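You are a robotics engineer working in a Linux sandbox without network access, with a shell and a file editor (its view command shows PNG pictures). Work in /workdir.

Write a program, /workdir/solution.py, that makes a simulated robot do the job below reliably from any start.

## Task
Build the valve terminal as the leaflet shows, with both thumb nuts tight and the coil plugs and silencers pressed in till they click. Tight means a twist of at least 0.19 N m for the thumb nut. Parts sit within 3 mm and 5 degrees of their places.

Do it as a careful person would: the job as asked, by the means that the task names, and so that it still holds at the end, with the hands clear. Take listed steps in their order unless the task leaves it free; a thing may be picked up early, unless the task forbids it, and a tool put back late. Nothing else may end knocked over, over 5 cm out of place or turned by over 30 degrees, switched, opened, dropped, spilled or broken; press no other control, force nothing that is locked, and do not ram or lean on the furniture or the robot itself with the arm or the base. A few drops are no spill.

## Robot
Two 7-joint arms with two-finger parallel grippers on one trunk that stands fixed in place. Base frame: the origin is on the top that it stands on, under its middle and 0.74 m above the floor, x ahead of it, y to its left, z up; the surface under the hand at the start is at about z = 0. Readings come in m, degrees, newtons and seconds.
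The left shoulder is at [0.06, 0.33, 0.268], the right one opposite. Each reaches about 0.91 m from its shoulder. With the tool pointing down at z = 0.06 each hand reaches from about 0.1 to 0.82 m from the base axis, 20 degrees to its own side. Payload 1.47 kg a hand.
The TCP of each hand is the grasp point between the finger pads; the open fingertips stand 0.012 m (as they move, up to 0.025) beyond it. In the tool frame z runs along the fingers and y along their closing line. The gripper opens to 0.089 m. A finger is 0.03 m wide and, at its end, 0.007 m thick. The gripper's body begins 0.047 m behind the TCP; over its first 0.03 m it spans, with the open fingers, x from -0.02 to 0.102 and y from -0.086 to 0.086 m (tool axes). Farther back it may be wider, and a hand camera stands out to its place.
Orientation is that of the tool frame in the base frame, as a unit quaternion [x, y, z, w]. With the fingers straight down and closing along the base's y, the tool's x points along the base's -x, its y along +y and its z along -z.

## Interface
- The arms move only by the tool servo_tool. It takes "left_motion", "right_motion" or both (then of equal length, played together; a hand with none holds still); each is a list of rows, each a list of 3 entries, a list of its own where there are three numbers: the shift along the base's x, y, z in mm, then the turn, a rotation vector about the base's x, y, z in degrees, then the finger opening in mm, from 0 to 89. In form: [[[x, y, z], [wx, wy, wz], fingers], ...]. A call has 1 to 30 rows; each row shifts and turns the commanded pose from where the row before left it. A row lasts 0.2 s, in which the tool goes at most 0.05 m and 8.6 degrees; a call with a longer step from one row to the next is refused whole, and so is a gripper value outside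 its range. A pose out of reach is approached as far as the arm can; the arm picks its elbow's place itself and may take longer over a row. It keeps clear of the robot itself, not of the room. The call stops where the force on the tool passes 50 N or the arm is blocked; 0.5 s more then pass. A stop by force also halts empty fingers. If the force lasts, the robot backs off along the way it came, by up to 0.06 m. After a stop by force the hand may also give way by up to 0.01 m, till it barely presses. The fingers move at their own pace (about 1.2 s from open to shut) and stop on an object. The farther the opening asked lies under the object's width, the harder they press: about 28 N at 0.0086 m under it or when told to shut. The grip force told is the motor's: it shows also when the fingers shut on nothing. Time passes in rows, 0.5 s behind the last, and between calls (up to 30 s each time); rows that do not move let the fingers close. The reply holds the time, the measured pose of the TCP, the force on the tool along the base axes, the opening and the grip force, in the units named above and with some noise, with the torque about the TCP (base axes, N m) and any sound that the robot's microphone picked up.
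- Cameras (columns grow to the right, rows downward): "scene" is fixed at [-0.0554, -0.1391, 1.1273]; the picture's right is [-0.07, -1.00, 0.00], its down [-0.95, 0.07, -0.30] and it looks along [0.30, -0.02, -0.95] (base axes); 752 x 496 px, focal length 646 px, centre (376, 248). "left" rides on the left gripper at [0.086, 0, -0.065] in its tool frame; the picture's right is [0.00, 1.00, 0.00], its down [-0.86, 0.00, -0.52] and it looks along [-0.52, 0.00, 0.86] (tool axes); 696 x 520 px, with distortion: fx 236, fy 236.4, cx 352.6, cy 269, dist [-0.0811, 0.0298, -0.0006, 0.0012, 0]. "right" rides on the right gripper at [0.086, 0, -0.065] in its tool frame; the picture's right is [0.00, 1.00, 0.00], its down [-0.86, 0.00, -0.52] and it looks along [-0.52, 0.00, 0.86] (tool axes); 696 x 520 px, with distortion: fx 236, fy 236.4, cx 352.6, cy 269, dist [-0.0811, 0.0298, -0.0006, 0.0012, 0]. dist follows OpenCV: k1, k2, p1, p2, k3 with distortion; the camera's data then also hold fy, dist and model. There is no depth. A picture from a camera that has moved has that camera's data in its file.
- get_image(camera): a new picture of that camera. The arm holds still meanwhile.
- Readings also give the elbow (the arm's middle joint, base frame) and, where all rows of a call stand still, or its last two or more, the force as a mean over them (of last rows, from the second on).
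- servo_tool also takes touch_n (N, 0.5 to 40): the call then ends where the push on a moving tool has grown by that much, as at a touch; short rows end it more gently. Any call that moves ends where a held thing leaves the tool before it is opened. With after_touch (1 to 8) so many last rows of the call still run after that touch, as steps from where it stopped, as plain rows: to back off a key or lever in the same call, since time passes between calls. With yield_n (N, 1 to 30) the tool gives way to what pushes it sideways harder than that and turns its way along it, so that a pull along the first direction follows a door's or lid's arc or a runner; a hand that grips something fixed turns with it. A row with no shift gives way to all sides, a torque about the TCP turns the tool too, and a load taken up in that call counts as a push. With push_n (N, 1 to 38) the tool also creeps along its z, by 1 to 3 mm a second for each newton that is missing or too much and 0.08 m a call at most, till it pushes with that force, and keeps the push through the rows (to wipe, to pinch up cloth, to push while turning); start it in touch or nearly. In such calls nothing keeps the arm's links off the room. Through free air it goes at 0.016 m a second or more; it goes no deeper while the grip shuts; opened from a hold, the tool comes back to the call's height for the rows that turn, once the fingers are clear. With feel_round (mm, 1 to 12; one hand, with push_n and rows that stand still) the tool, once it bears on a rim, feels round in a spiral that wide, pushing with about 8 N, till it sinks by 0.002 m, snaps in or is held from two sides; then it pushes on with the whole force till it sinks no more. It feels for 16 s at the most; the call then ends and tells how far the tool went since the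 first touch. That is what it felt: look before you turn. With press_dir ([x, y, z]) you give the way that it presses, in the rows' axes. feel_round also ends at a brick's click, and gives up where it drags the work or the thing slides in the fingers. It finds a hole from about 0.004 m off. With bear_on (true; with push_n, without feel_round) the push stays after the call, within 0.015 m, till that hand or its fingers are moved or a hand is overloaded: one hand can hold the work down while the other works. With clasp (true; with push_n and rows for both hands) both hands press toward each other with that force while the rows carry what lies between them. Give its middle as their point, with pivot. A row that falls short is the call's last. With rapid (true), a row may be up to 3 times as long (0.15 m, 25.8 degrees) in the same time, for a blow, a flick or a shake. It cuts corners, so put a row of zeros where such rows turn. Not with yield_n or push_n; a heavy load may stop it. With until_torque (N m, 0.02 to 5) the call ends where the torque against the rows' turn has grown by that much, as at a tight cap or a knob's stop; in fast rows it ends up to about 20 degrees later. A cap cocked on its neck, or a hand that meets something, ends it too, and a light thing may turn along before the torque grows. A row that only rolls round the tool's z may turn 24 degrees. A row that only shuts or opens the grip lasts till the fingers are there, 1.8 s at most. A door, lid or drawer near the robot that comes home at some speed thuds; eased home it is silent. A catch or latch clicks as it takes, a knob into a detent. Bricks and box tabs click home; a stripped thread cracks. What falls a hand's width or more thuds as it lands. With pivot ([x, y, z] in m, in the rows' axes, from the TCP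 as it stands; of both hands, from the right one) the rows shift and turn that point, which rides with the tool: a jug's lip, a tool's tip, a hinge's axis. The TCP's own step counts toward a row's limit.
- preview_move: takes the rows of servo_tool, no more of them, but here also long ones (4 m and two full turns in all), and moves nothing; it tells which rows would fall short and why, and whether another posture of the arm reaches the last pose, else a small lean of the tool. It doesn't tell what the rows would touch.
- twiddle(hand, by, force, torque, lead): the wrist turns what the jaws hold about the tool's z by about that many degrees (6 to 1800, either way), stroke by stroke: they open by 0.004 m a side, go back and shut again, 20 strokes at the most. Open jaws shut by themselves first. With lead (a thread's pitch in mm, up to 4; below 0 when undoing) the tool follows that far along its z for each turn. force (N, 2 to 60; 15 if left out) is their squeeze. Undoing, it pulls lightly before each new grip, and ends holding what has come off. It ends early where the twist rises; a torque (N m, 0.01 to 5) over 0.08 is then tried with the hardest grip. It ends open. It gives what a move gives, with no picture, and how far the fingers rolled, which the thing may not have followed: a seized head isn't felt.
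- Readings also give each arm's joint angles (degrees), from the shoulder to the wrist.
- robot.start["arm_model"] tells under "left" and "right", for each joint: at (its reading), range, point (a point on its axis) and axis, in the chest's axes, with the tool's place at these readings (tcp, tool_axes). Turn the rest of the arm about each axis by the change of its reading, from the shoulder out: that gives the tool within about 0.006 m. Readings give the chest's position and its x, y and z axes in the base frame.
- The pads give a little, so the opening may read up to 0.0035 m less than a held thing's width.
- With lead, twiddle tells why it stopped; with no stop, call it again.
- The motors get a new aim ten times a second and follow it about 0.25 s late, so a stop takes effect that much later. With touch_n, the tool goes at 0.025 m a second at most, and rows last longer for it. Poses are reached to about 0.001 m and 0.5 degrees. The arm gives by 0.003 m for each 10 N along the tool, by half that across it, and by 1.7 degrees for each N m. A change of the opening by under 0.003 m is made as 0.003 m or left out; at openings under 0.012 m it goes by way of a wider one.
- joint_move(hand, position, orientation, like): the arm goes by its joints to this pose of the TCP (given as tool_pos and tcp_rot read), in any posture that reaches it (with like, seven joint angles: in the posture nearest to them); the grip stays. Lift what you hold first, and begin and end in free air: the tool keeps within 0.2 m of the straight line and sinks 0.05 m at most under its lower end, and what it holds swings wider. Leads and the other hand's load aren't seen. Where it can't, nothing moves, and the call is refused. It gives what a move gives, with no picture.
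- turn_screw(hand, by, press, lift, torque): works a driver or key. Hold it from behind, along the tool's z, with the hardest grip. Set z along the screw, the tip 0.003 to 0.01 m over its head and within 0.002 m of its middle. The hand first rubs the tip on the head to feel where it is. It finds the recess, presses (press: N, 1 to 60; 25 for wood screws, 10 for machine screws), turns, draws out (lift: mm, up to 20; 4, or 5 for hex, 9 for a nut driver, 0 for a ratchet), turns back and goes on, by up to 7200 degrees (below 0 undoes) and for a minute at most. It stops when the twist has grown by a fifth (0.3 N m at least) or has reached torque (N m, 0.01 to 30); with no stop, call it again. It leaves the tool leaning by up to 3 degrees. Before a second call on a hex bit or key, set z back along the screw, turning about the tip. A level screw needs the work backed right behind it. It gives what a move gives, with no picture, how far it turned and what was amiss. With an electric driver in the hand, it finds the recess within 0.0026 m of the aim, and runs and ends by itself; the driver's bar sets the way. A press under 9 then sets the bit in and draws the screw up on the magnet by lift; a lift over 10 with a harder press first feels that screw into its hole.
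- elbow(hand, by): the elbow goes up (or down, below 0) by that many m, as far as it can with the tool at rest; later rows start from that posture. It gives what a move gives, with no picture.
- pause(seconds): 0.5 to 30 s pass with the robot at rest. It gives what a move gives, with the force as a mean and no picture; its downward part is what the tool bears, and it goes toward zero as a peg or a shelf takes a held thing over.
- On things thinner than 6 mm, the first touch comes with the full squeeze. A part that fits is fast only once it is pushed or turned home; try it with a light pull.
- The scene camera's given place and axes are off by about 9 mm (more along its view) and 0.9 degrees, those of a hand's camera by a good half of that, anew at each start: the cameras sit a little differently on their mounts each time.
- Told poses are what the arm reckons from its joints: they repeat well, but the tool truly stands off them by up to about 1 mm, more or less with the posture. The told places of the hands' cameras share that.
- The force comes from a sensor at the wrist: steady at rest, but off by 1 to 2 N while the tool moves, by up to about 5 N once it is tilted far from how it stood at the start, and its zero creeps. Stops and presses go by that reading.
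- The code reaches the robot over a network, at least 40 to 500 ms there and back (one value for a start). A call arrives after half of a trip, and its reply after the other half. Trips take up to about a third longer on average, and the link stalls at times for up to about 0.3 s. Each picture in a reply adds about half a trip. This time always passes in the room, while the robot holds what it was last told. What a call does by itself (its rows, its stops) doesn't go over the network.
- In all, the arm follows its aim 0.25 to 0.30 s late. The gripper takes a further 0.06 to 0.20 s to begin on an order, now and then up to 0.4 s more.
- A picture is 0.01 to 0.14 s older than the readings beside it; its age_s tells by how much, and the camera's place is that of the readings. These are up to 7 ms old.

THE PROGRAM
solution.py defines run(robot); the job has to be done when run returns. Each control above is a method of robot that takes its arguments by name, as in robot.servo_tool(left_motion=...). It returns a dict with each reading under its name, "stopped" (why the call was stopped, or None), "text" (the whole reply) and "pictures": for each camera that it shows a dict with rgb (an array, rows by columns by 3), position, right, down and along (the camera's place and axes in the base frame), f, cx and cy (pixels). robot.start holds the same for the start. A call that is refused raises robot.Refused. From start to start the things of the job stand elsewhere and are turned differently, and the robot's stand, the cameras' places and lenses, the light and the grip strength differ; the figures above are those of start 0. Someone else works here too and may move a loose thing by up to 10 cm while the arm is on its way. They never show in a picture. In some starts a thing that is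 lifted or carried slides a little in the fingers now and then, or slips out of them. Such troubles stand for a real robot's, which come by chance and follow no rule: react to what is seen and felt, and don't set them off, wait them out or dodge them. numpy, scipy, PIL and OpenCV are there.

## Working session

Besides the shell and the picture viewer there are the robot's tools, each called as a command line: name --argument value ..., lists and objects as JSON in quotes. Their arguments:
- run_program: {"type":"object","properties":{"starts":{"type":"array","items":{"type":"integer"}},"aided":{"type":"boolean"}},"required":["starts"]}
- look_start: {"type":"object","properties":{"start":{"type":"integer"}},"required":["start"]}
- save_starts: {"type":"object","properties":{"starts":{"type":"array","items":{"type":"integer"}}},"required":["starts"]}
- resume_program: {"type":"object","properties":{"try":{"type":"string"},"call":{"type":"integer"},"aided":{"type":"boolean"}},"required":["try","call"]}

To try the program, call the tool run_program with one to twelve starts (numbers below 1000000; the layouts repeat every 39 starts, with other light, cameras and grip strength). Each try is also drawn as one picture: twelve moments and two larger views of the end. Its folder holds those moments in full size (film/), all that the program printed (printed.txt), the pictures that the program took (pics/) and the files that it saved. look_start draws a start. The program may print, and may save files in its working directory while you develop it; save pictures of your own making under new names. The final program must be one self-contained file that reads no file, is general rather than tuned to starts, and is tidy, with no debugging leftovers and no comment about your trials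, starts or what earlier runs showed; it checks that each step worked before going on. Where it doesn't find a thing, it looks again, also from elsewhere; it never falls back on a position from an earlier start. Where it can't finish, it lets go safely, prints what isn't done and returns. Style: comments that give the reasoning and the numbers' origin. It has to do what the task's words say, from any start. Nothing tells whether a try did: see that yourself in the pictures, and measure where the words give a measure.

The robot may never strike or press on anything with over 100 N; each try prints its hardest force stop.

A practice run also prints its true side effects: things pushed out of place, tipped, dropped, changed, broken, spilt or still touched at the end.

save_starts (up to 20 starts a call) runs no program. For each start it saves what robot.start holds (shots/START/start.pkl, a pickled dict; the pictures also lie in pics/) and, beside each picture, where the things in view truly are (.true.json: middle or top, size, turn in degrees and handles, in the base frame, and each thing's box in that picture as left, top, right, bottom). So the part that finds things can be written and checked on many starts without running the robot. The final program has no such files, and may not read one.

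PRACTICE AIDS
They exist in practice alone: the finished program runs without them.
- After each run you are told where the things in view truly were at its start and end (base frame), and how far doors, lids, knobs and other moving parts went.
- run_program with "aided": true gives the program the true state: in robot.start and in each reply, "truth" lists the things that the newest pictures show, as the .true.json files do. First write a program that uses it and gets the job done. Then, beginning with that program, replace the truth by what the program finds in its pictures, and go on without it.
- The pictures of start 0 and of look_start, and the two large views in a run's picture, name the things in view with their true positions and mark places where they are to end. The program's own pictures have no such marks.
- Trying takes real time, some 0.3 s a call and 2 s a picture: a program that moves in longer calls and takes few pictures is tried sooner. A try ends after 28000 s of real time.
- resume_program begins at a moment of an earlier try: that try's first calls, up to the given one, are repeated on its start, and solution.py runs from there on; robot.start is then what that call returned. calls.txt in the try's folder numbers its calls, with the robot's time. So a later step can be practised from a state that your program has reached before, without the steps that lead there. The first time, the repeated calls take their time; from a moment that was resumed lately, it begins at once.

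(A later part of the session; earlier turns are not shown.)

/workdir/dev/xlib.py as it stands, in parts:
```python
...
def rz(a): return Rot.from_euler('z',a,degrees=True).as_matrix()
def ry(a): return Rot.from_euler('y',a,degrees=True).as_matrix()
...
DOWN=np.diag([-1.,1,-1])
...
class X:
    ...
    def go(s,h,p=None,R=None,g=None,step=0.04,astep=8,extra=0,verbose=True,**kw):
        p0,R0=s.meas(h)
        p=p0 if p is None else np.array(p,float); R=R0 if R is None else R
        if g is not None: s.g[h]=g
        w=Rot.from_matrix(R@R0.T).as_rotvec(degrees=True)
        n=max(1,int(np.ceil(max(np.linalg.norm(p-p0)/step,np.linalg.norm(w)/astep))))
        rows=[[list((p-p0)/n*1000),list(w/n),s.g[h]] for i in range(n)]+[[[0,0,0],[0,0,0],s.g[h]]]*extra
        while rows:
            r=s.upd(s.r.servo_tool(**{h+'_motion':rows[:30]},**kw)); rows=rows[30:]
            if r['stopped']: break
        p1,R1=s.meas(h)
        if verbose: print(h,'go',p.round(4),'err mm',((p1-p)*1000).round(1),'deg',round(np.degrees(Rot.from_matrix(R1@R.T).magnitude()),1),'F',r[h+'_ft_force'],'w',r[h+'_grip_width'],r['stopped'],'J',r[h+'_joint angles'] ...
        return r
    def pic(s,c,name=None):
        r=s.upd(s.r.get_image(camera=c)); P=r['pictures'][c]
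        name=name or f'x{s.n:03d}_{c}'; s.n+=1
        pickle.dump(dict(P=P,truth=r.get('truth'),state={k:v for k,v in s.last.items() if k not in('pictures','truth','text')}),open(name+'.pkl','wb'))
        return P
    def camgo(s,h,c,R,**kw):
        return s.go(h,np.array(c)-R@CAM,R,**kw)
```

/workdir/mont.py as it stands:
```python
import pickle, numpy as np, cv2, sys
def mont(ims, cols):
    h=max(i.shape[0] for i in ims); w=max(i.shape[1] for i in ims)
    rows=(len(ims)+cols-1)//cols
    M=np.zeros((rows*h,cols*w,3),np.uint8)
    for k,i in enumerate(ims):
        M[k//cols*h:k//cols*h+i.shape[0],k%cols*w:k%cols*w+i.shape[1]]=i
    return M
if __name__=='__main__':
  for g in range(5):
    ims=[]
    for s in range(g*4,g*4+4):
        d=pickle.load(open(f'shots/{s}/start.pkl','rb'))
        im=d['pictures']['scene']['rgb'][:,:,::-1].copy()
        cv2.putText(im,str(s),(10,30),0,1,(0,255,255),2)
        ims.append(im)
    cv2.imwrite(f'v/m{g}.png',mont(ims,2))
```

run_program --starts '[1]' --aided true

```text
start 1: the program ran to its end; ended at 23 s after 22 calls; force stops 0; side effects: none; picture: runs/003_start1/film.png
truly, at the start (base frame, m): solenoid valve middle [0.395, 0.2, 0.03], turned -103.0 degrees; solenoid valve middle [0.178, 0.279, 0.03], turned 70.0 degrees; solenoid valve middle [0.256, 0.416, 0.03], turned 37.0 degrees; solenoid valve middle [0.273, 0.329, 0.03], turned -62.0 degrees; blanking block middle [0.308, 0.513, 0.015], turned 49.0 degrees; clamp bar middle [0.207, -0.031, 0.005], turned 81.0 degrees; thumb nut middle [0.238, -0.292, 0.009], turned 82.0 degrees; thumb nut middle [0.111, 0.13, 0.009], turned 84.0 degrees; silencer middle [0.377, 0.078, 0.008], turned 55.0 degrees; silencer middle [0.374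, -0.308, 0.008], turned -142.0 degrees; coil plug middle [0.444, -0.185, 0.009], turned -97.0 degrees; coil plug middle [0.497, -0.207, 0.009], turned 65.0 degrees; coil plug middle [0.289, -0.236, 0.009], turned 48.0 degrees; coil plug middle [0.131, -0.168, 0.009], turned -73.0 degrees; leaflet middle [0.561, 0.102, 0.133], turned -84.0 degrees; silencer holder middle [0.395, -0.22, 0.009], turned -90.0 degrees
truly, at the end (base frame, m): solenoid valve middle [0.395, 0.2, 0.03], turned -103.0 degrees; solenoid valve middle [0.178, 0.279, 0.03], turned 70.0 degrees; solenoid valve middle [0.256, 0.416, 0.03], turned 37.0 degrees; solenoid valve middle [0.273, 0.329, 0.03], turned -62.0 degrees; clamp bar middle [0.207, -0.031, 0.005], turned 81.0 degrees; thumb nut middle [0.238, -0.292, 0.009], turned 82.0 degrees; thumb nut middle [0.111, 0.13, 0.009], turned 84.0 degrees; silencer middle [0.377, 0.078, 0.008], turned 55.0 degrees; silencer middle [0.374, -0.308, 0.008], turned -142.0 degrees; coil plug middle [0.444, -0.185, 0.009], turned -97.0 degrees; coil plug middle [0.497, -0.207, 0.009], turned 65.0 degrees; coil plug middle [0.289, -0.236, 0.009], turned 48.0 degrees; coil plug middle [0.131, -0.168, 0.009], turned -73.0 degrees; leaflet middle [0.561, 0.102, 0.133], turned -84.0 degrees; silencer holder middle [0.395, -0.22, 0.009], turned -90.0 degrees
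es', 'arm_model'])
right go [ 0.3  -0.4   0.35] err mm [0.7 0.4 0.2] deg 0.0 F [0.3, -0.3, 0.2] w 0.0888 None J [48.1, -60.4, -32.4, 130.9, -28.6, 103.5, -156.5] pics []
left go [0.3868 0.0837 0.2221] err mm [0.1 0.  0.7] deg 0.3 F [-0.3, 0.9, -0.8] w 0.0888 None J [35.4, -24.9, 12.1, 151.3, -45.2, 37.1, -93.2] pics []
t: 4.2
left_tool_pos: [0.3869, 0.0837, 0.2228]
left_tcp_rot: [-0.052, 0.942, 0.018, 0.333]
left_ft_force: [-0.3, 0.9, -0.8]
left_wrist_torque: [-0.12, -0.12, -0.05]
left_grip_width: 0.0888
left_finger_force: 0.0
left_joint angles: [35.4, -24.9, 12.1, 151.3, -45.2, 37.1, -93.2]
left_elbow: [-0.009, 0.3651, 0.5551]
right_tool_pos: [0.3007, -0.3995, 0.3503]
right_tcp_rot: [0.001, 1.0, 0.0, 0.0]
right_ft_force: [-0.1, -0.2, 0.1]
right_wrist_torque: [0.01, -0.01, 0.0]
right_grip_width: 0.0888
right_finger_force: 0.1
right_joint angles: [48.1, -60.4, -32.4, 130.9, -28.6, 103.5, -156.5]
right_elbow: [-0.075, -0.522, 0.451]
left joints allow a turn about the tool's z of: [90.0, -340.0]
chest position: [0.0001, 0.0002, 0.268]
chest axes: [[1.0, 0.0, 0.0], [0.0, 1.0, 0.0], [0.0, 0.0, 1.0]]
left go [0.4905 0.2253 0.2537] err mm [-0.3  0.6 -0.7] deg 0.1 F [-0.2, 0.7, -1.2] w 0.0888 None J [27.5, -26.0, -11.9, 150.6, -47.7, 24.8, -120.2] pics []
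left go [0.504  0.096  0.2537] err mm [ 0.6 -0.4  0.7] deg 0.4 F [-0.2, 0.6, -1.0] w 0.0888 None J [32.1, -11.0, 1.3, 135.8, -47.3, 32.1, -105.0] pics []
left go [ 0.5176 -0.0333  0.2537] err mm [-0.5 -0.3 -0.8] deg 0.2 F [-0.6, 1.1, -0.8] w 0.0888 None J [37.8, 7.2, 9.4, 114.3, -48.7, 44.0, -95.3] pics []
left go [0.4666 0.2228 0.1879] err mm [ 0.3 -0.9  0.4] deg 0.1 F [-0.3, 0.8, -1.2] w 0.0888 None J [20.4, -21.4, -7.3, 156.7, -65.6, 15.8, -101.5] pics []
left go [0.4802 0.0935 0.1879] err mm [ 0.2  0.9 -0.3] deg 0.1 F [-0.3, 1.0, -1.1] w 0.0888 None J [27.9, -7.3, 6.1, 141.8, -61.1, 26.9, -88.3] pics []
left go [ 0.4938 -0.0358  0.1879] err mm [-0.2  0.4  0.4] deg 0.2 F [-0.1, 0.7, -0.8] w 0.0888 None J [34.9, 10.2, 13.8, 120.2, -58.0, 40.2, -83.0] pics []
left go [0.4462 0.2207 0.1315] err mm [-0.4 -0.1 -0. ] deg 0.3 F [0.0, 0.8, -1.0] w 0.0888 None J [18.6, -14.3, -6.5, 157.3, -93.6, 12.4, -73.0] pics []
left go [0.4598 0.0914 0.1315] err mm [ 0.4 -0.9 -0.3] deg 0.2 F [-0.3, 0.7, -1.1] w 0.0888 None J [29.2, -1.6, 5.9, 143.8, -75.7, 25.0, -71.5] pics []
left go [ 0.4734 -0.0379  0.1315] err mm [-0.6  0.8  0.5] deg 0.2 F [-0.2, 0.7, -0.8] w 0.0888 None J [36.6, 14.4, 13.2, 123.5, -66.6, 37.5, -72.0] pics []
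```

```bash
cd /workdir; ls runs/003_start1 runs/003_start1/*/ ; cat runs/003_start1/calls.txt | head; cat > dev/und.py <<'E'
import pickle, numpy as np, cv2, sys
def K(P): return np.array([[P['f'],0,P['cx']],[0,P.get('fy',P['f']),P['cy']],[0,0,1]])
def load(f): return pickle.load(open(f,'rb'))
def bgr(P): return np.ascontiguousarray(P['rgb'][:,:,::-1])
E
```

```text
runs/003_start1:
calls.txt
film
film.png
pics
printed.txt
solution.py
x000_left.pkl
x001_scene.pkl
x002_left.pkl
x003_left.pkl
x004_left.pkl
x005_left.pkl
x006_left.pkl
x007_left.pkl
x008_left.pkl
x009_left.pkl
x010_left.pkl

runs/003_start1/film/:
00_0s.png
01_0s.png
02_4s.png
03_4s.png
04_10s.png
05_10s.png
06_15s.png
07_15s.png
08_21s.png
09_21s.png
10_23s.png
11_23s.png

runs/003_start1/pics/:
000_left.json
000_left.png
000_right.json
000_right.png
000_scene.json
000_scene.png
003_left.json
003_left.png
004_scene.json
004_scene.png
006_left.json
006_left.png
008_left.json
008_left.png
011_left.json
011_left.png
013_left.json
013_left.png
016_left.json
016_left.png
018_left.json
018_left.png
020_left.json
020_left.png
023_left.json
023_left.png
025_left.json
025_left.png
1 2.6 s servo_tool
2 4.2 s servo_tool
3 4.3 s get_image
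4 4.5 s get_image
5 6.3 s servo_tool
6 6.4 s get_image
7 8.6 s servo_tool
8 8.7 s get_image
9 10.2 s servo_tool
10 10.3 s get_image
```

```bash
cd /workdir; cat > dev/leaf.py <<'E'
import sys; sys.path.insert(0,'dev'); sys.path.insert(0,'.')
from und import *; from mont import mont
d='runs/003_start1/'
ims=[]
for i in [0,2,3,4,5,6,7,8,9,10]:
    P=load(d+f'x{i:03d}_left.pkl')['P']
    im=cv2.rotate(bgr(P),cv2.ROTATE_180)
    if i==0: cv2.imwrite('v/leaf0.png',cv2.resize(im,None,fx=2,fy=2,interpolation=cv2.INTER_CUBIC))
    else: ims.append(im)
cv2.imwrite('v/leaf1.png',mont(ims,3))
E
python3 dev/leaf.py
```

```text
(no output)
```

View /workdir/v/leaf0.png

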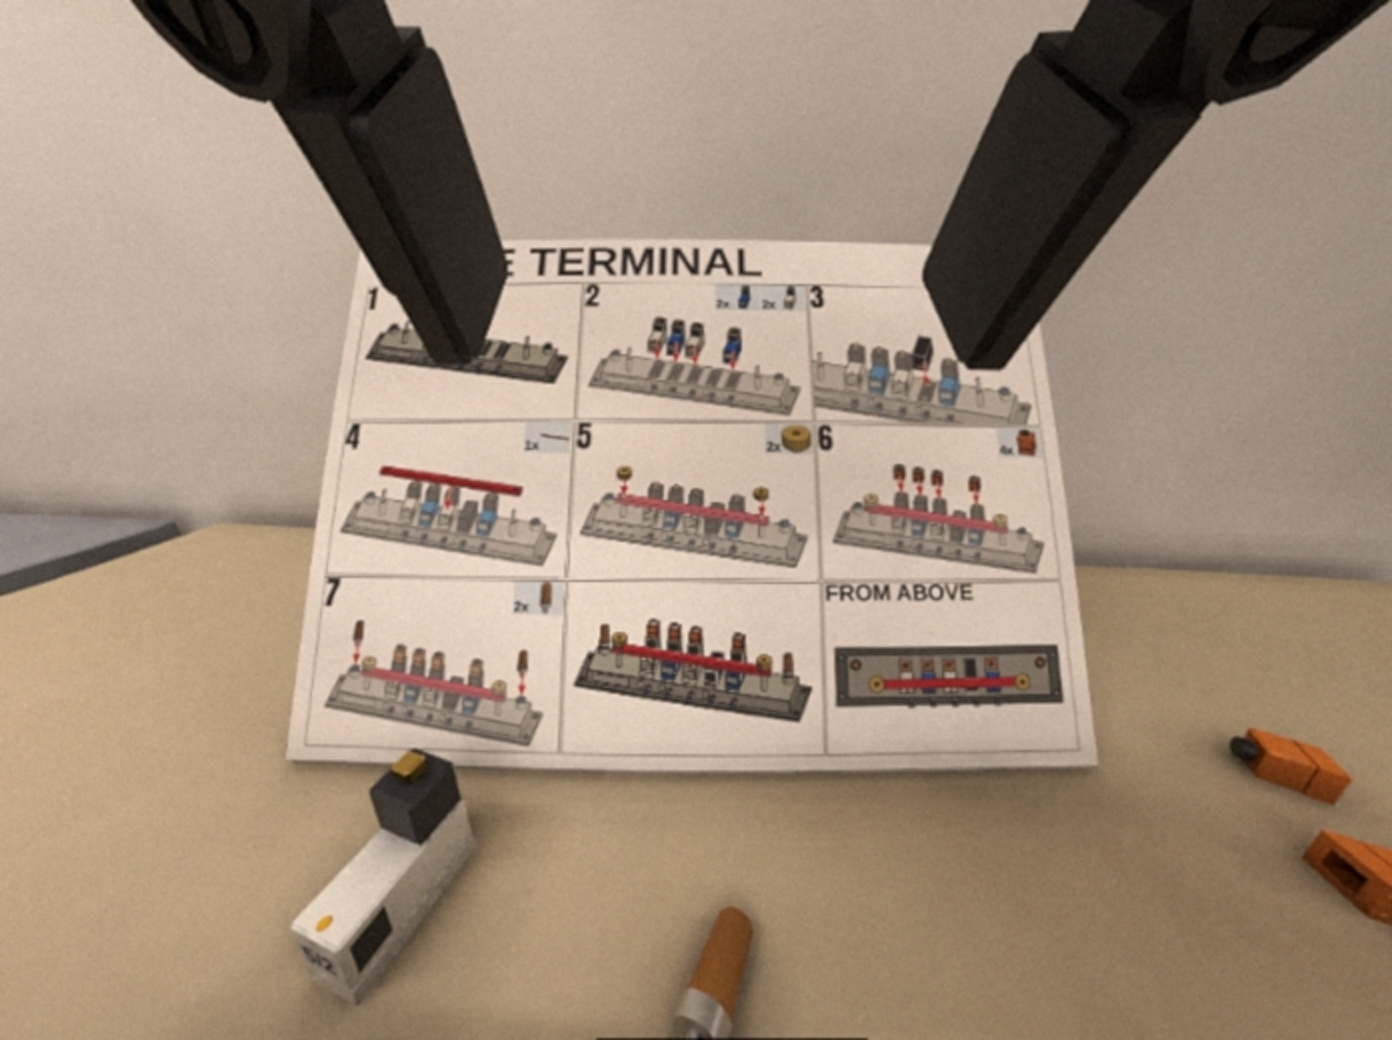

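View /workdir/v/leaf1.png

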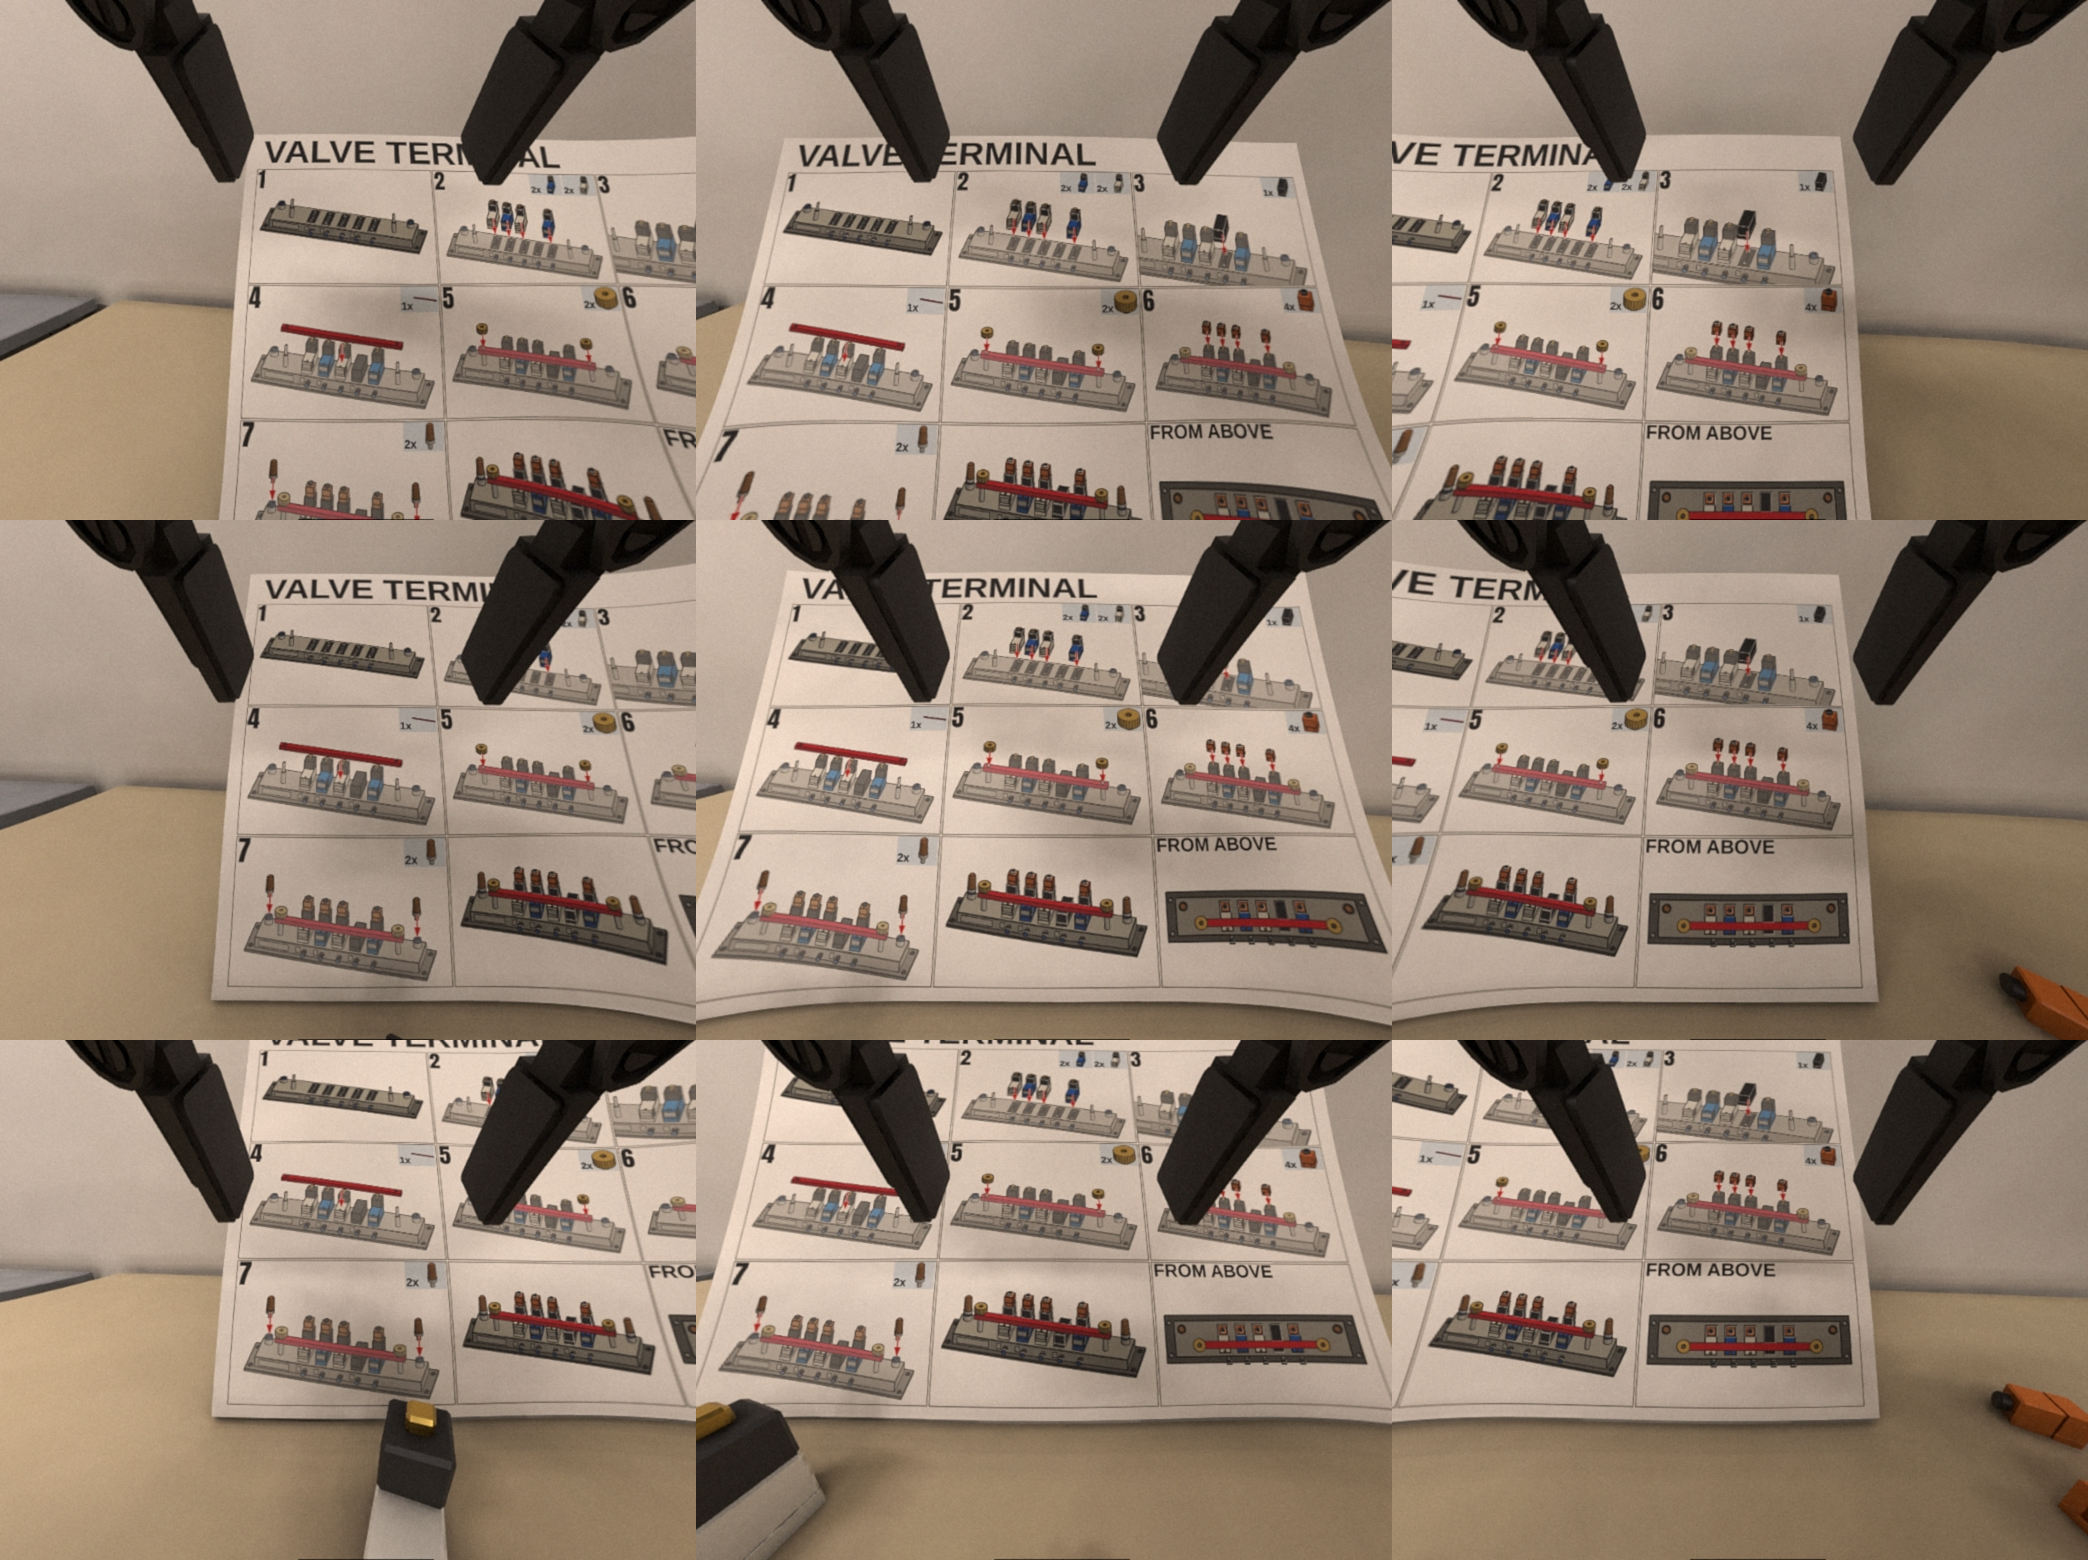

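```bash
cd /workdir; cat > dev/leaf2.py <<'E'
import sys,json; sys.path.insert(0,'dev'); sys.path.insert(0,'.')
from und import *; from mont import mont
def proj(P,X):
    d=X-np.array(P['position']); R=np.array([P['right'],P['down'],P['along']])
    c=d@R.T; x=c[...,0]/c[...,2]; y=c[...,1]/c[...,2]
    if 'dist' in P:
        k1,k2,p1,p2,k3=P['dist']; r2=x*x+y*y; k=1+k1*r2+k2*r2*r2
        x,y=x*k+2*p1*x*y+p2*(r2+2*x*x),y*k+p1*(r2+2*y*y)+2*p2*x*y
    return np.stack([P['f']*x+P['cx'],P.get('fy',P['f'])*y+P['cy']],-1)
ims=[]
for s in range(1,20):
    T=[t for c in ['scene','left','right'] for t in json.load(open(f'shots/{s}/pics/000_{c}.true.json'))['things']]
    L=[t for t in T if t['name']=='leaflet'][0]
    H=[t for t in T if t['name']=='silencer holder']
    d=load(f'shots/{s}/start.pkl')
    print(s,L['centre'],L['yaw'],[(h['centre'],h['yaw']) for h in H[:1]],d['left_tool_pos'],d['right_tool_pos'],d['chest position'],d['pictures']['scene']['position'],d['pictures']['scene']['f'],d['pictures']['left']['f'],d['pictures']['left']['rgb'].shape)
    a=np.radians(L['yaw']+90); Y=np.array([[np.cos(a),-np.sin(a),0],[np.sin(a),np.cos(a),0],[0,0,1]])
    up=Y@np.array([np.sin(.349),0,np.cos(.349)]); lf=Y[:,1]; f=np.array(L['centre'])+Y@np.array([-0.048,0,0])
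    v,u=np.mgrid[0.15:-0.15:-0.001,0.22:-0.22:-0.001]
    X=f+u[...,None]*lf+v[...,None]*up
    P=d['pictures']['scene']; m=proj(P,X).astype(np.float32)
    im=cv2.remap(bgr(P),m[...,0],m[...,1],cv2.INTER_CUBIC); cv2.putText(im,str(s),(10,30),0,1,(0,255,255),2); ims.append(im)
cv2.imwrite('v/leaf2.png',mont(ims,4))
E
python3 dev/leaf2.py
```

```text
1 [0.561, 0.102, 0.133] -84.0 [([0.395, -0.22, 0.009], -90.0)] [0.3806, 0.094, 0.3791] [0.352, -0.1724, 0.3538] [0.0001, 0.0002, 0.268] [-0.0146 -0.04    1.0847] 681.4 236.0 (520, 696, 3)
2 [0.559, 0.151, 0.133] -95.0 [([0.395, -0.22, 0.009], -90.0)] [0.3914, 0.2473, 0.2781] [0.3728, -0.1199, 0.3775] [-0.0, 0.0, 0.2681] [-0.033  -0.0187  1.0459] 568.9 236.0 (520, 696, 3)
3 [0.566, 0.068, 0.133] -82.0 [([0.395, -0.22, 0.009], -90.0)] [0.3786, 0.2664, 0.329] [0.3845, -0.0725, 0.289] [-0.0, -0.0001, 0.2678] [-0.0657  0.1963  1.0927] 681.4 236.0 (520, 696, 3)
4 [0.541, -0.067, 0.133] -90.0 [([0.395, -0.22, 0.009], -90.0)] [0.437, 0.1519, 0.2816] [0.4296, -0.2379, 0.3627] [-0.0, -0.0, 0.2682] [-0.0119 -0.1515  1.1103] 681.4 236.0 (520, 696, 3)
5 [0.576, -0.223, 0.133] -83.0 [] [0.4995, -0.0179, 0.3045] [0.0683, -0.7304, 0.3491] [0.0001, -0.0001, 0.2681] [-0.1309 -0.4595  1.4232] 681.4 236.0 (520, 696, 3)
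6 [0.511, 0.078, 0.133] -100.0 [([0.345, -0.22, 0.009], -90.0)] [0.3305, 0.3243, 0.3581] [0.3901, -0.0348, 0.3123] [-0.0001, -0.0, 0.268] [-0.0621  0.0992  1.1968] 624.6 236.0 (520, 696, 3)
7 [0.572, 0.081, 0.133] -90.0 [([0.395, -0.17, 0.009], -90.0)] [0.3701, 0.2782, 0.3349] [0.3803, -0.0946, 0.3067] [0.0001, 0.0001, 0.268] [-0.1558  0.0543  1.5064] 681.4 236.0 (520, 696, 3)
8 [0.552, -0.137, 0.133] -87.0 [([0.395, -0.42, 0.009], -90.0)] [0.3894, 0.0456, 0.287] [0.3437, -0.3096, 0.3539] [0.0001, 0.0001, 0.2679] [ 9.0000e-04 -1.5190e-01  1.1273e+00] 681.4 236.0 (520, 696, 3)
9 [0.566, 0.098, 0.133] -93.0 [([0.395, -0.22, 0.009], -90.0)] [0.4335, 0.1615, 0.2995] [0.3415, -0.191, 0.3581] [-0.0, -0.0001, 0.2678] [-0.0123 -0.1119  1.1085] 677.0 236.0 (520, 696, 3)
10 [0.578, 0.097, 0.133] -92.0 [([0.395, -0.17, 0.009], -90.0)] [0.3777, 0.2684, 0.3345] [0.4622, -0.0249, 0.3667] [0.0001, -0.0002, 0.2682] [0.0062 0.2119 1.0334] 681.4 236.0 (520, 696, 3)
11 [0.56, 0.101, 0.133] -93.0 [([0.395, -0.22, 0.009], -90.0)] [0.4258, 0.2467, 0.3521] [0.3841, -0.0753, 0.3254] [-0.0001, 0.0001, 0.268] [-0.0719  0.0317  1.0557] 667.0 236.0 (520, 696, 3)
12 [0.557, 0.189, 0.133] -90.0 [([0.395, -0.12, 0.009], -90.0)] [0.3989, 0.5249, 0.3677] [0.4625, 0.0076, 0.3581] [-0.0, -0.0001, 0.268] [-0.0313  0.0408  1.0721] 561.9 236.0 (520, 696, 3)
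13 [0.566, 0.041, 0.133] -86.0 [([0.395, -0.22, 0.009], -90.0)] [0.3671, 0.2818, 0.3438] [0.4583, -0.0578, 0.3646] [-0.0001, 0.0001, 0.268] [0.0155 0.026  1.0999] 681.4 236.0 (520, 696, 3)
14 [0.563, 0.014, 0.133] -93.0 [([0.395, -0.22, 0.009], -90.0)] [0.4202, 0.1937, 0.2939] [0.4159, -0.2029, 0.3023] [0.0001, -0.0001, 0.2678] [-0.0473 -0.1584  1.087 ] 615.9 236.0 (520, 696, 3)
15 [0.502, 0.035, 0.133] -135.0 [([0.194, -0.081, 0.009], -135.0)] [0.3596, 0.2905, 0.3303] [0.3193, -0.0243, 0.3762] [-0.0001, 0.0001, 0.2681] [-0.3085  0.084   0.9296] 487.6 236.0 (520, 696, 3)
16 [0.528, -0.053, 0.133] -89.0 [([0.345, -0.37, 0.009], -90.0)] [0.3163, -0.051, 0.3814] [0.3777, -0.5453, 0.366] [-0.0001, -0.0001, 0.2681] [-0.4407 -1.2389  0.4348] 681.4 236.0 (520, 696, 3)
17 [0.566, 0.154, 0.133] -99.0 [([0.395, -0.22, 0.009], -90.0)] [0.3443, 0.1857, 0.332] [0.3761, -0.1093, 0.3144] [-0.0002, 0.0, 0.2682] [-0.0962 -0.1231  1.1298] 630.1 236.0 (520, 696, 3)
18 [0.548, 0.254, 0.133] -75.0 [([0.395, -0.12, 0.009], -90.0)] [0.3468, 0.3062, 0.3541] [0.3898, -0.0438, 0.3389] [-0.0001, -0.0001, 0.2679] [0.0192 0.1485 1.1001] 644.3 236.0 (520, 696, 3)
19 [0.552, 0.006, 0.133] -88.0 [([0.395, -0.22, 0.009], -90.0)] [0.3557, 0.1643, 0.3245] [0.3599, -0.1533, 0.3148] [-0.0, -0.0, 0.2678] [-0.1347 -0.3984  0.8584] 601.5 236.0 (520, 696, 3)
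```

View /workdir/v/leaf2.png

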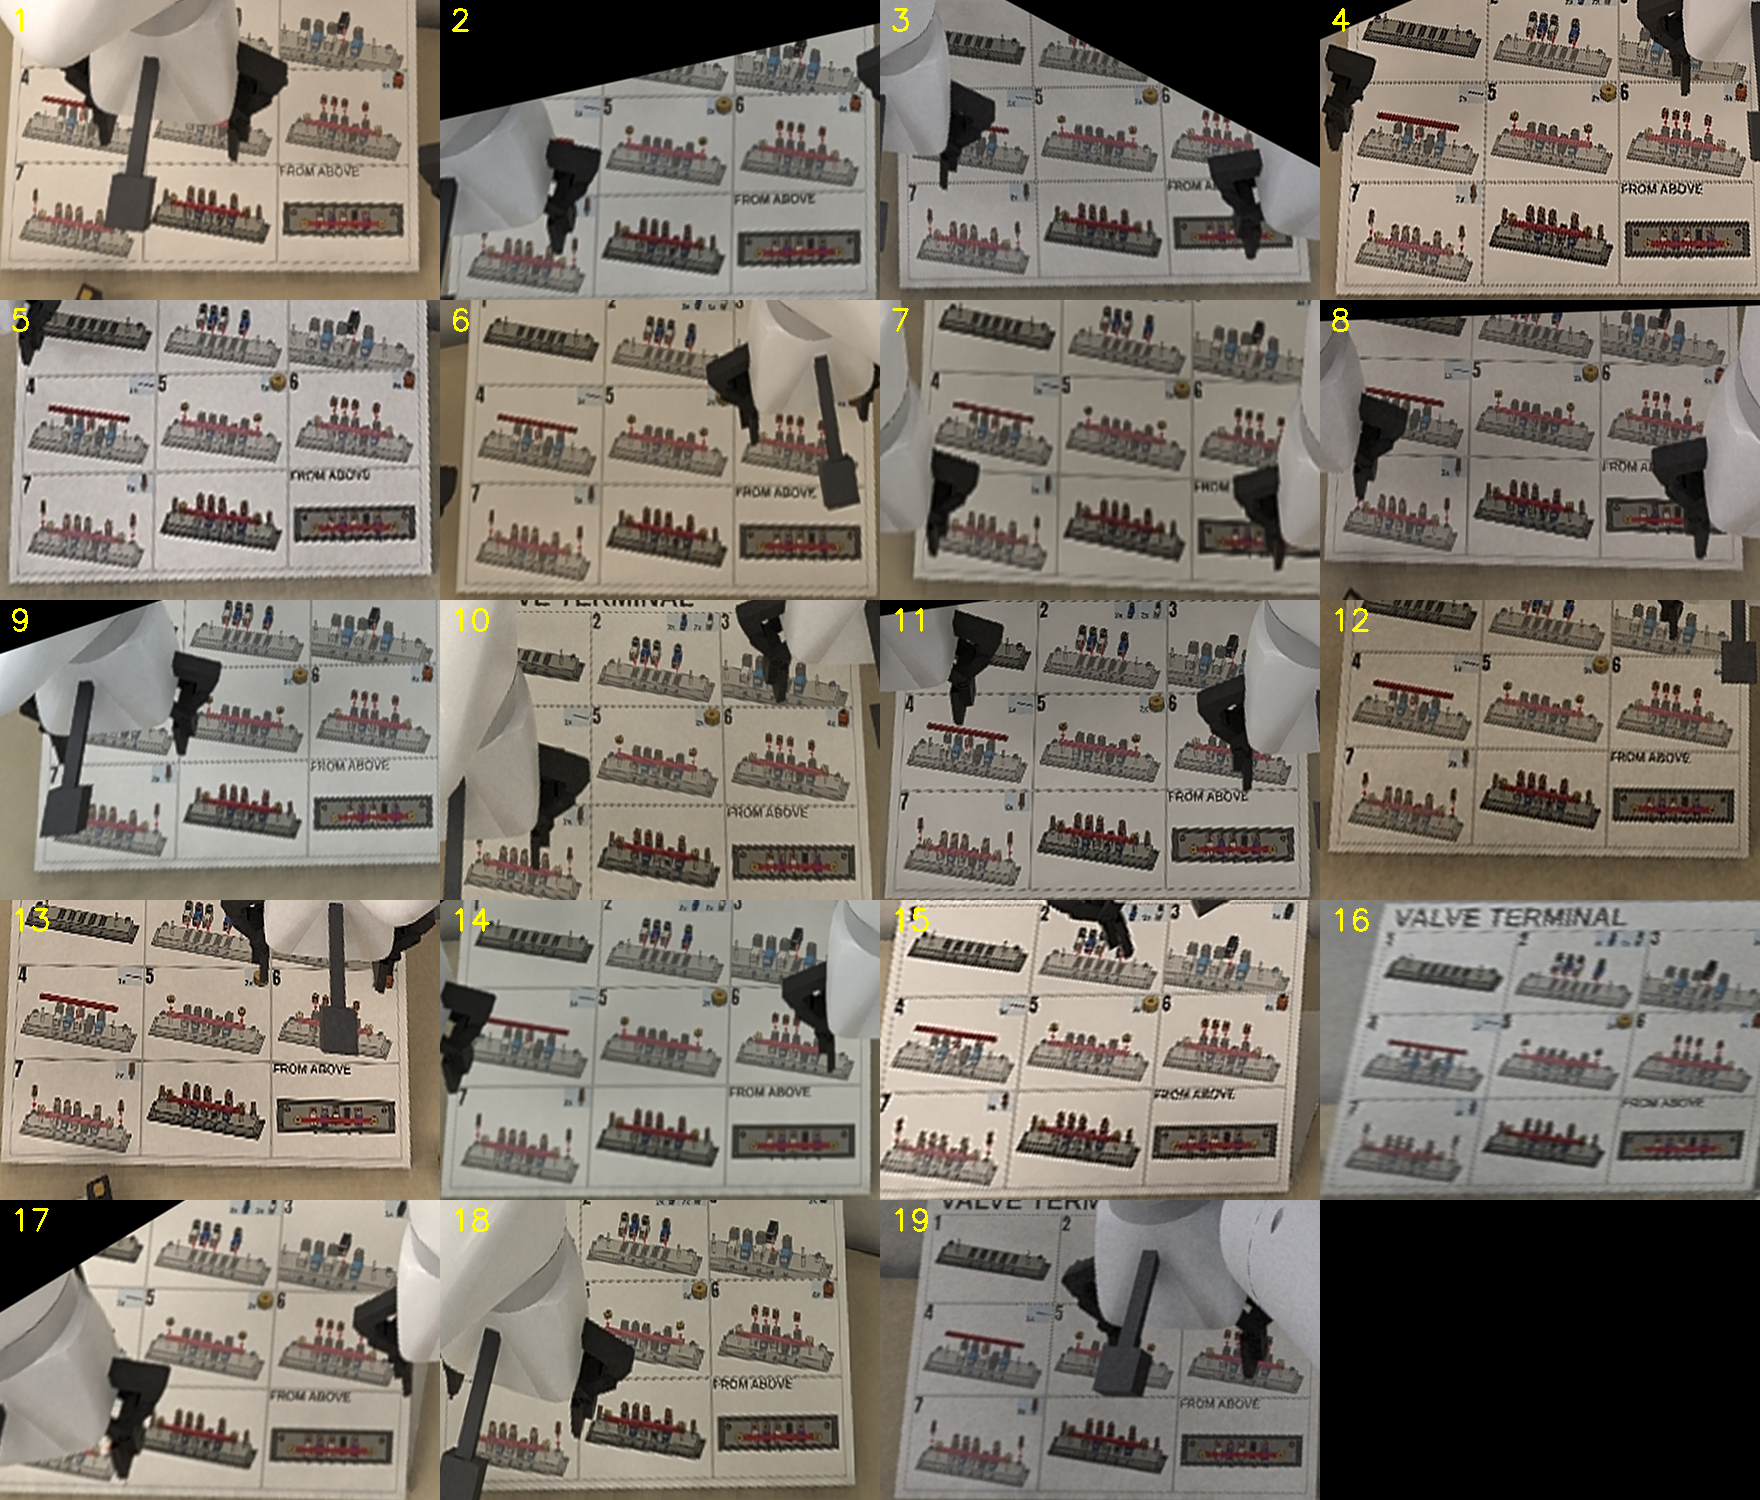

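```bash
cd /workdir; python3 - <<'E'
import pickle,cv2
from mont import mont
ims=[]
for s in range(8,20):
    d=pickle.load(open(f'shots/{s}/start.pkl','rb'))
    im=d['pictures']['scene']['rgb'][:,:,::-1].copy()
    cv2.putText(im,str(s),(10,30),0,1,(0,255,255),2)
    ims.append(cv2.resize(im,None,fx=0.8,fy=0.8,interpolation=cv2.INTER_AREA))
cv2.imwrite('v/m2.png',mont(ims,3))
E
```

```text
(no output)
```

View /workdir/v/m2.png

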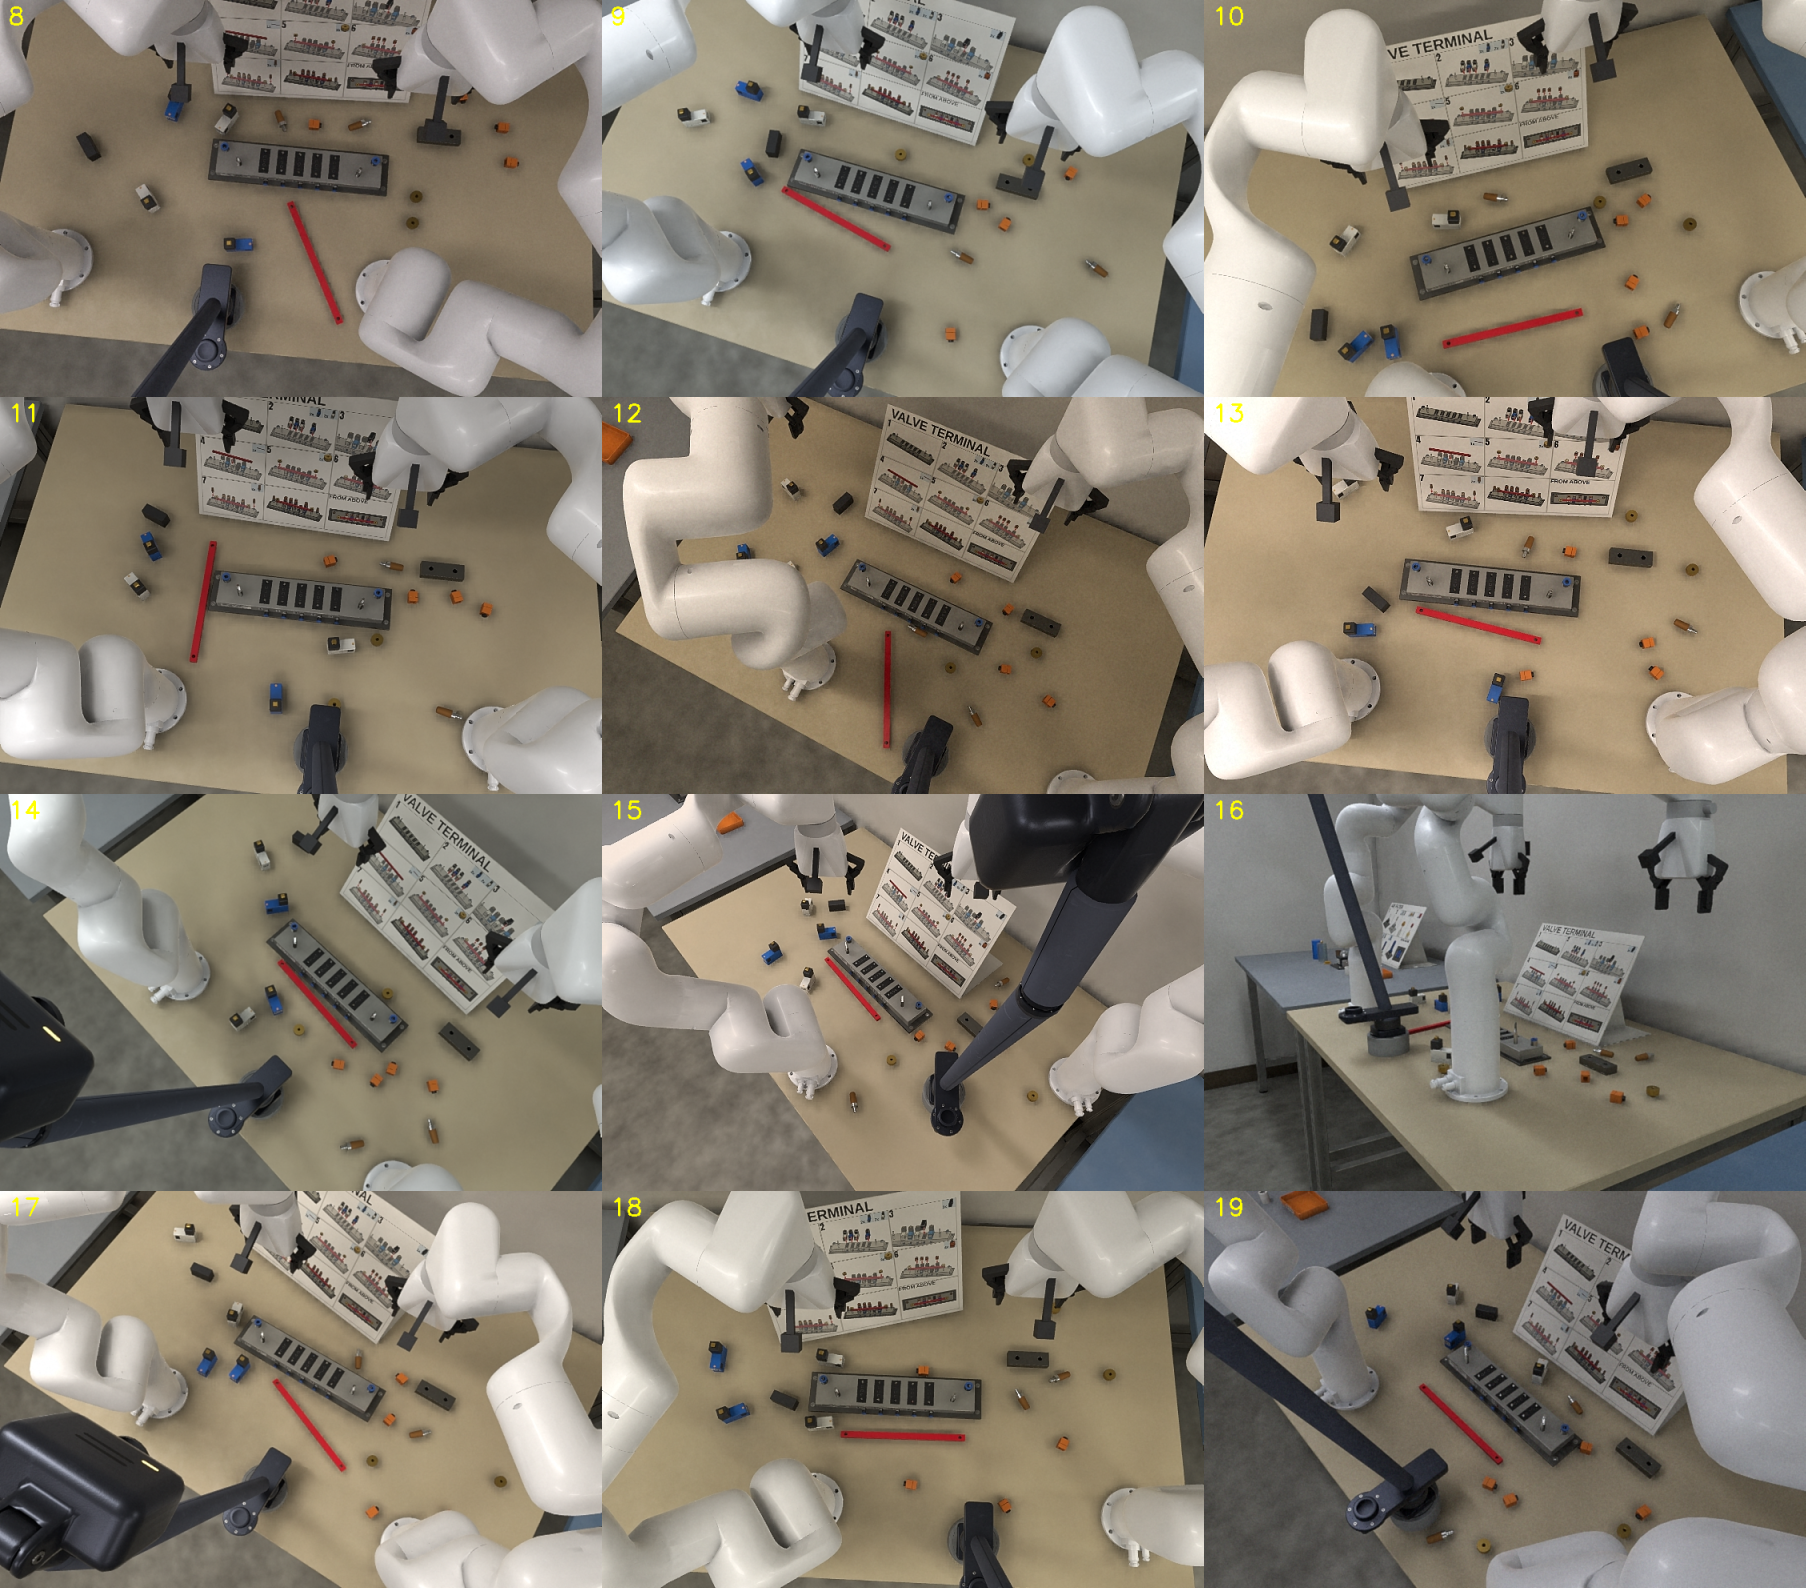

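```bash
cd /workdir; cat dev/xlib.py > solution.py; cat >> solution.py <<'E'
def look(x,h,t,yaw,tilt,dist,name):
    # tilt: camera axis angle from the vertical
    R=rz(yaw)@ry(31.2-tilt)@DOWN
    a=R@np.array([-0.518,0,0.855])
    x.camgo(h,np.array(t)-a*dist,R,extra=2)
    x.pic(h,name)
def run(robot):
    x=X(robot)
    x.go('right',[0.3,-0.4,0.35])
    for i,y in enumerate([0.22,0.15,0.08,0.0,-0.07]):
        look(x,'left',[0.3,y,0.03],0,31.2,0.18,f'm{i}')
    for i,y in enumerate([0.2,0.08,-0.05]):
        look(x,'left',[0.3,y,0.03],0,10,0.16,f'mt{i}')
    for i,y in enumerate([0.2,0.08,-0.05]):
        look(x,'left',[0.29,y,0.03],0,50,0.17,f'mo{i}')
    x.go('left',[0.35,0.3,0.25],DOWN)
    for i,(yaw,tilt) in enumerate([(0,31),(-45,31),(-90,45),(-135,45)]):
        look(x,'left',[0.273,0.329,0.03],yaw,tilt,0.16,f'v{i}')
    x.go('left',[0.35,0.4,0.25],DOWN)
    look(x,'left',[0.308,0.513,0.015],0,31,0.14,'b0')
    look(x,'left',[0.308,0.513,0.015],49,45,0.14,'b1')
    x.go('left',[0.3,0.45,0.3],DOWN)
    for i,(yaw,tilt) in enumerate([(0,31),(48,45),(138,45),(-42,45)]):
        look(x,'right',[0.289,-0.236,0.009],yaw,tilt,0.125,f'p{i}')
    for i,(yaw,tilt) in enumerate([(0,31),(38,45),(128,45)]):
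        look(x,'right',[0.374,-0.308,0.009],yaw,tilt,0.125,f's{i}')
    look(x,'right',[0.395,-0.22,0.018],0,31,0.13,'h0')
    look(x,'right',[0.238,-0.292,0.009],90,45,0.125,'n0')
    x.go('right',[0.3,-0.2,0.2],DOWN)
    look(x,'right',[0.19,-0.15,0.009],45,31,0.14,'bar0')
E
```

```text
(no output)
```

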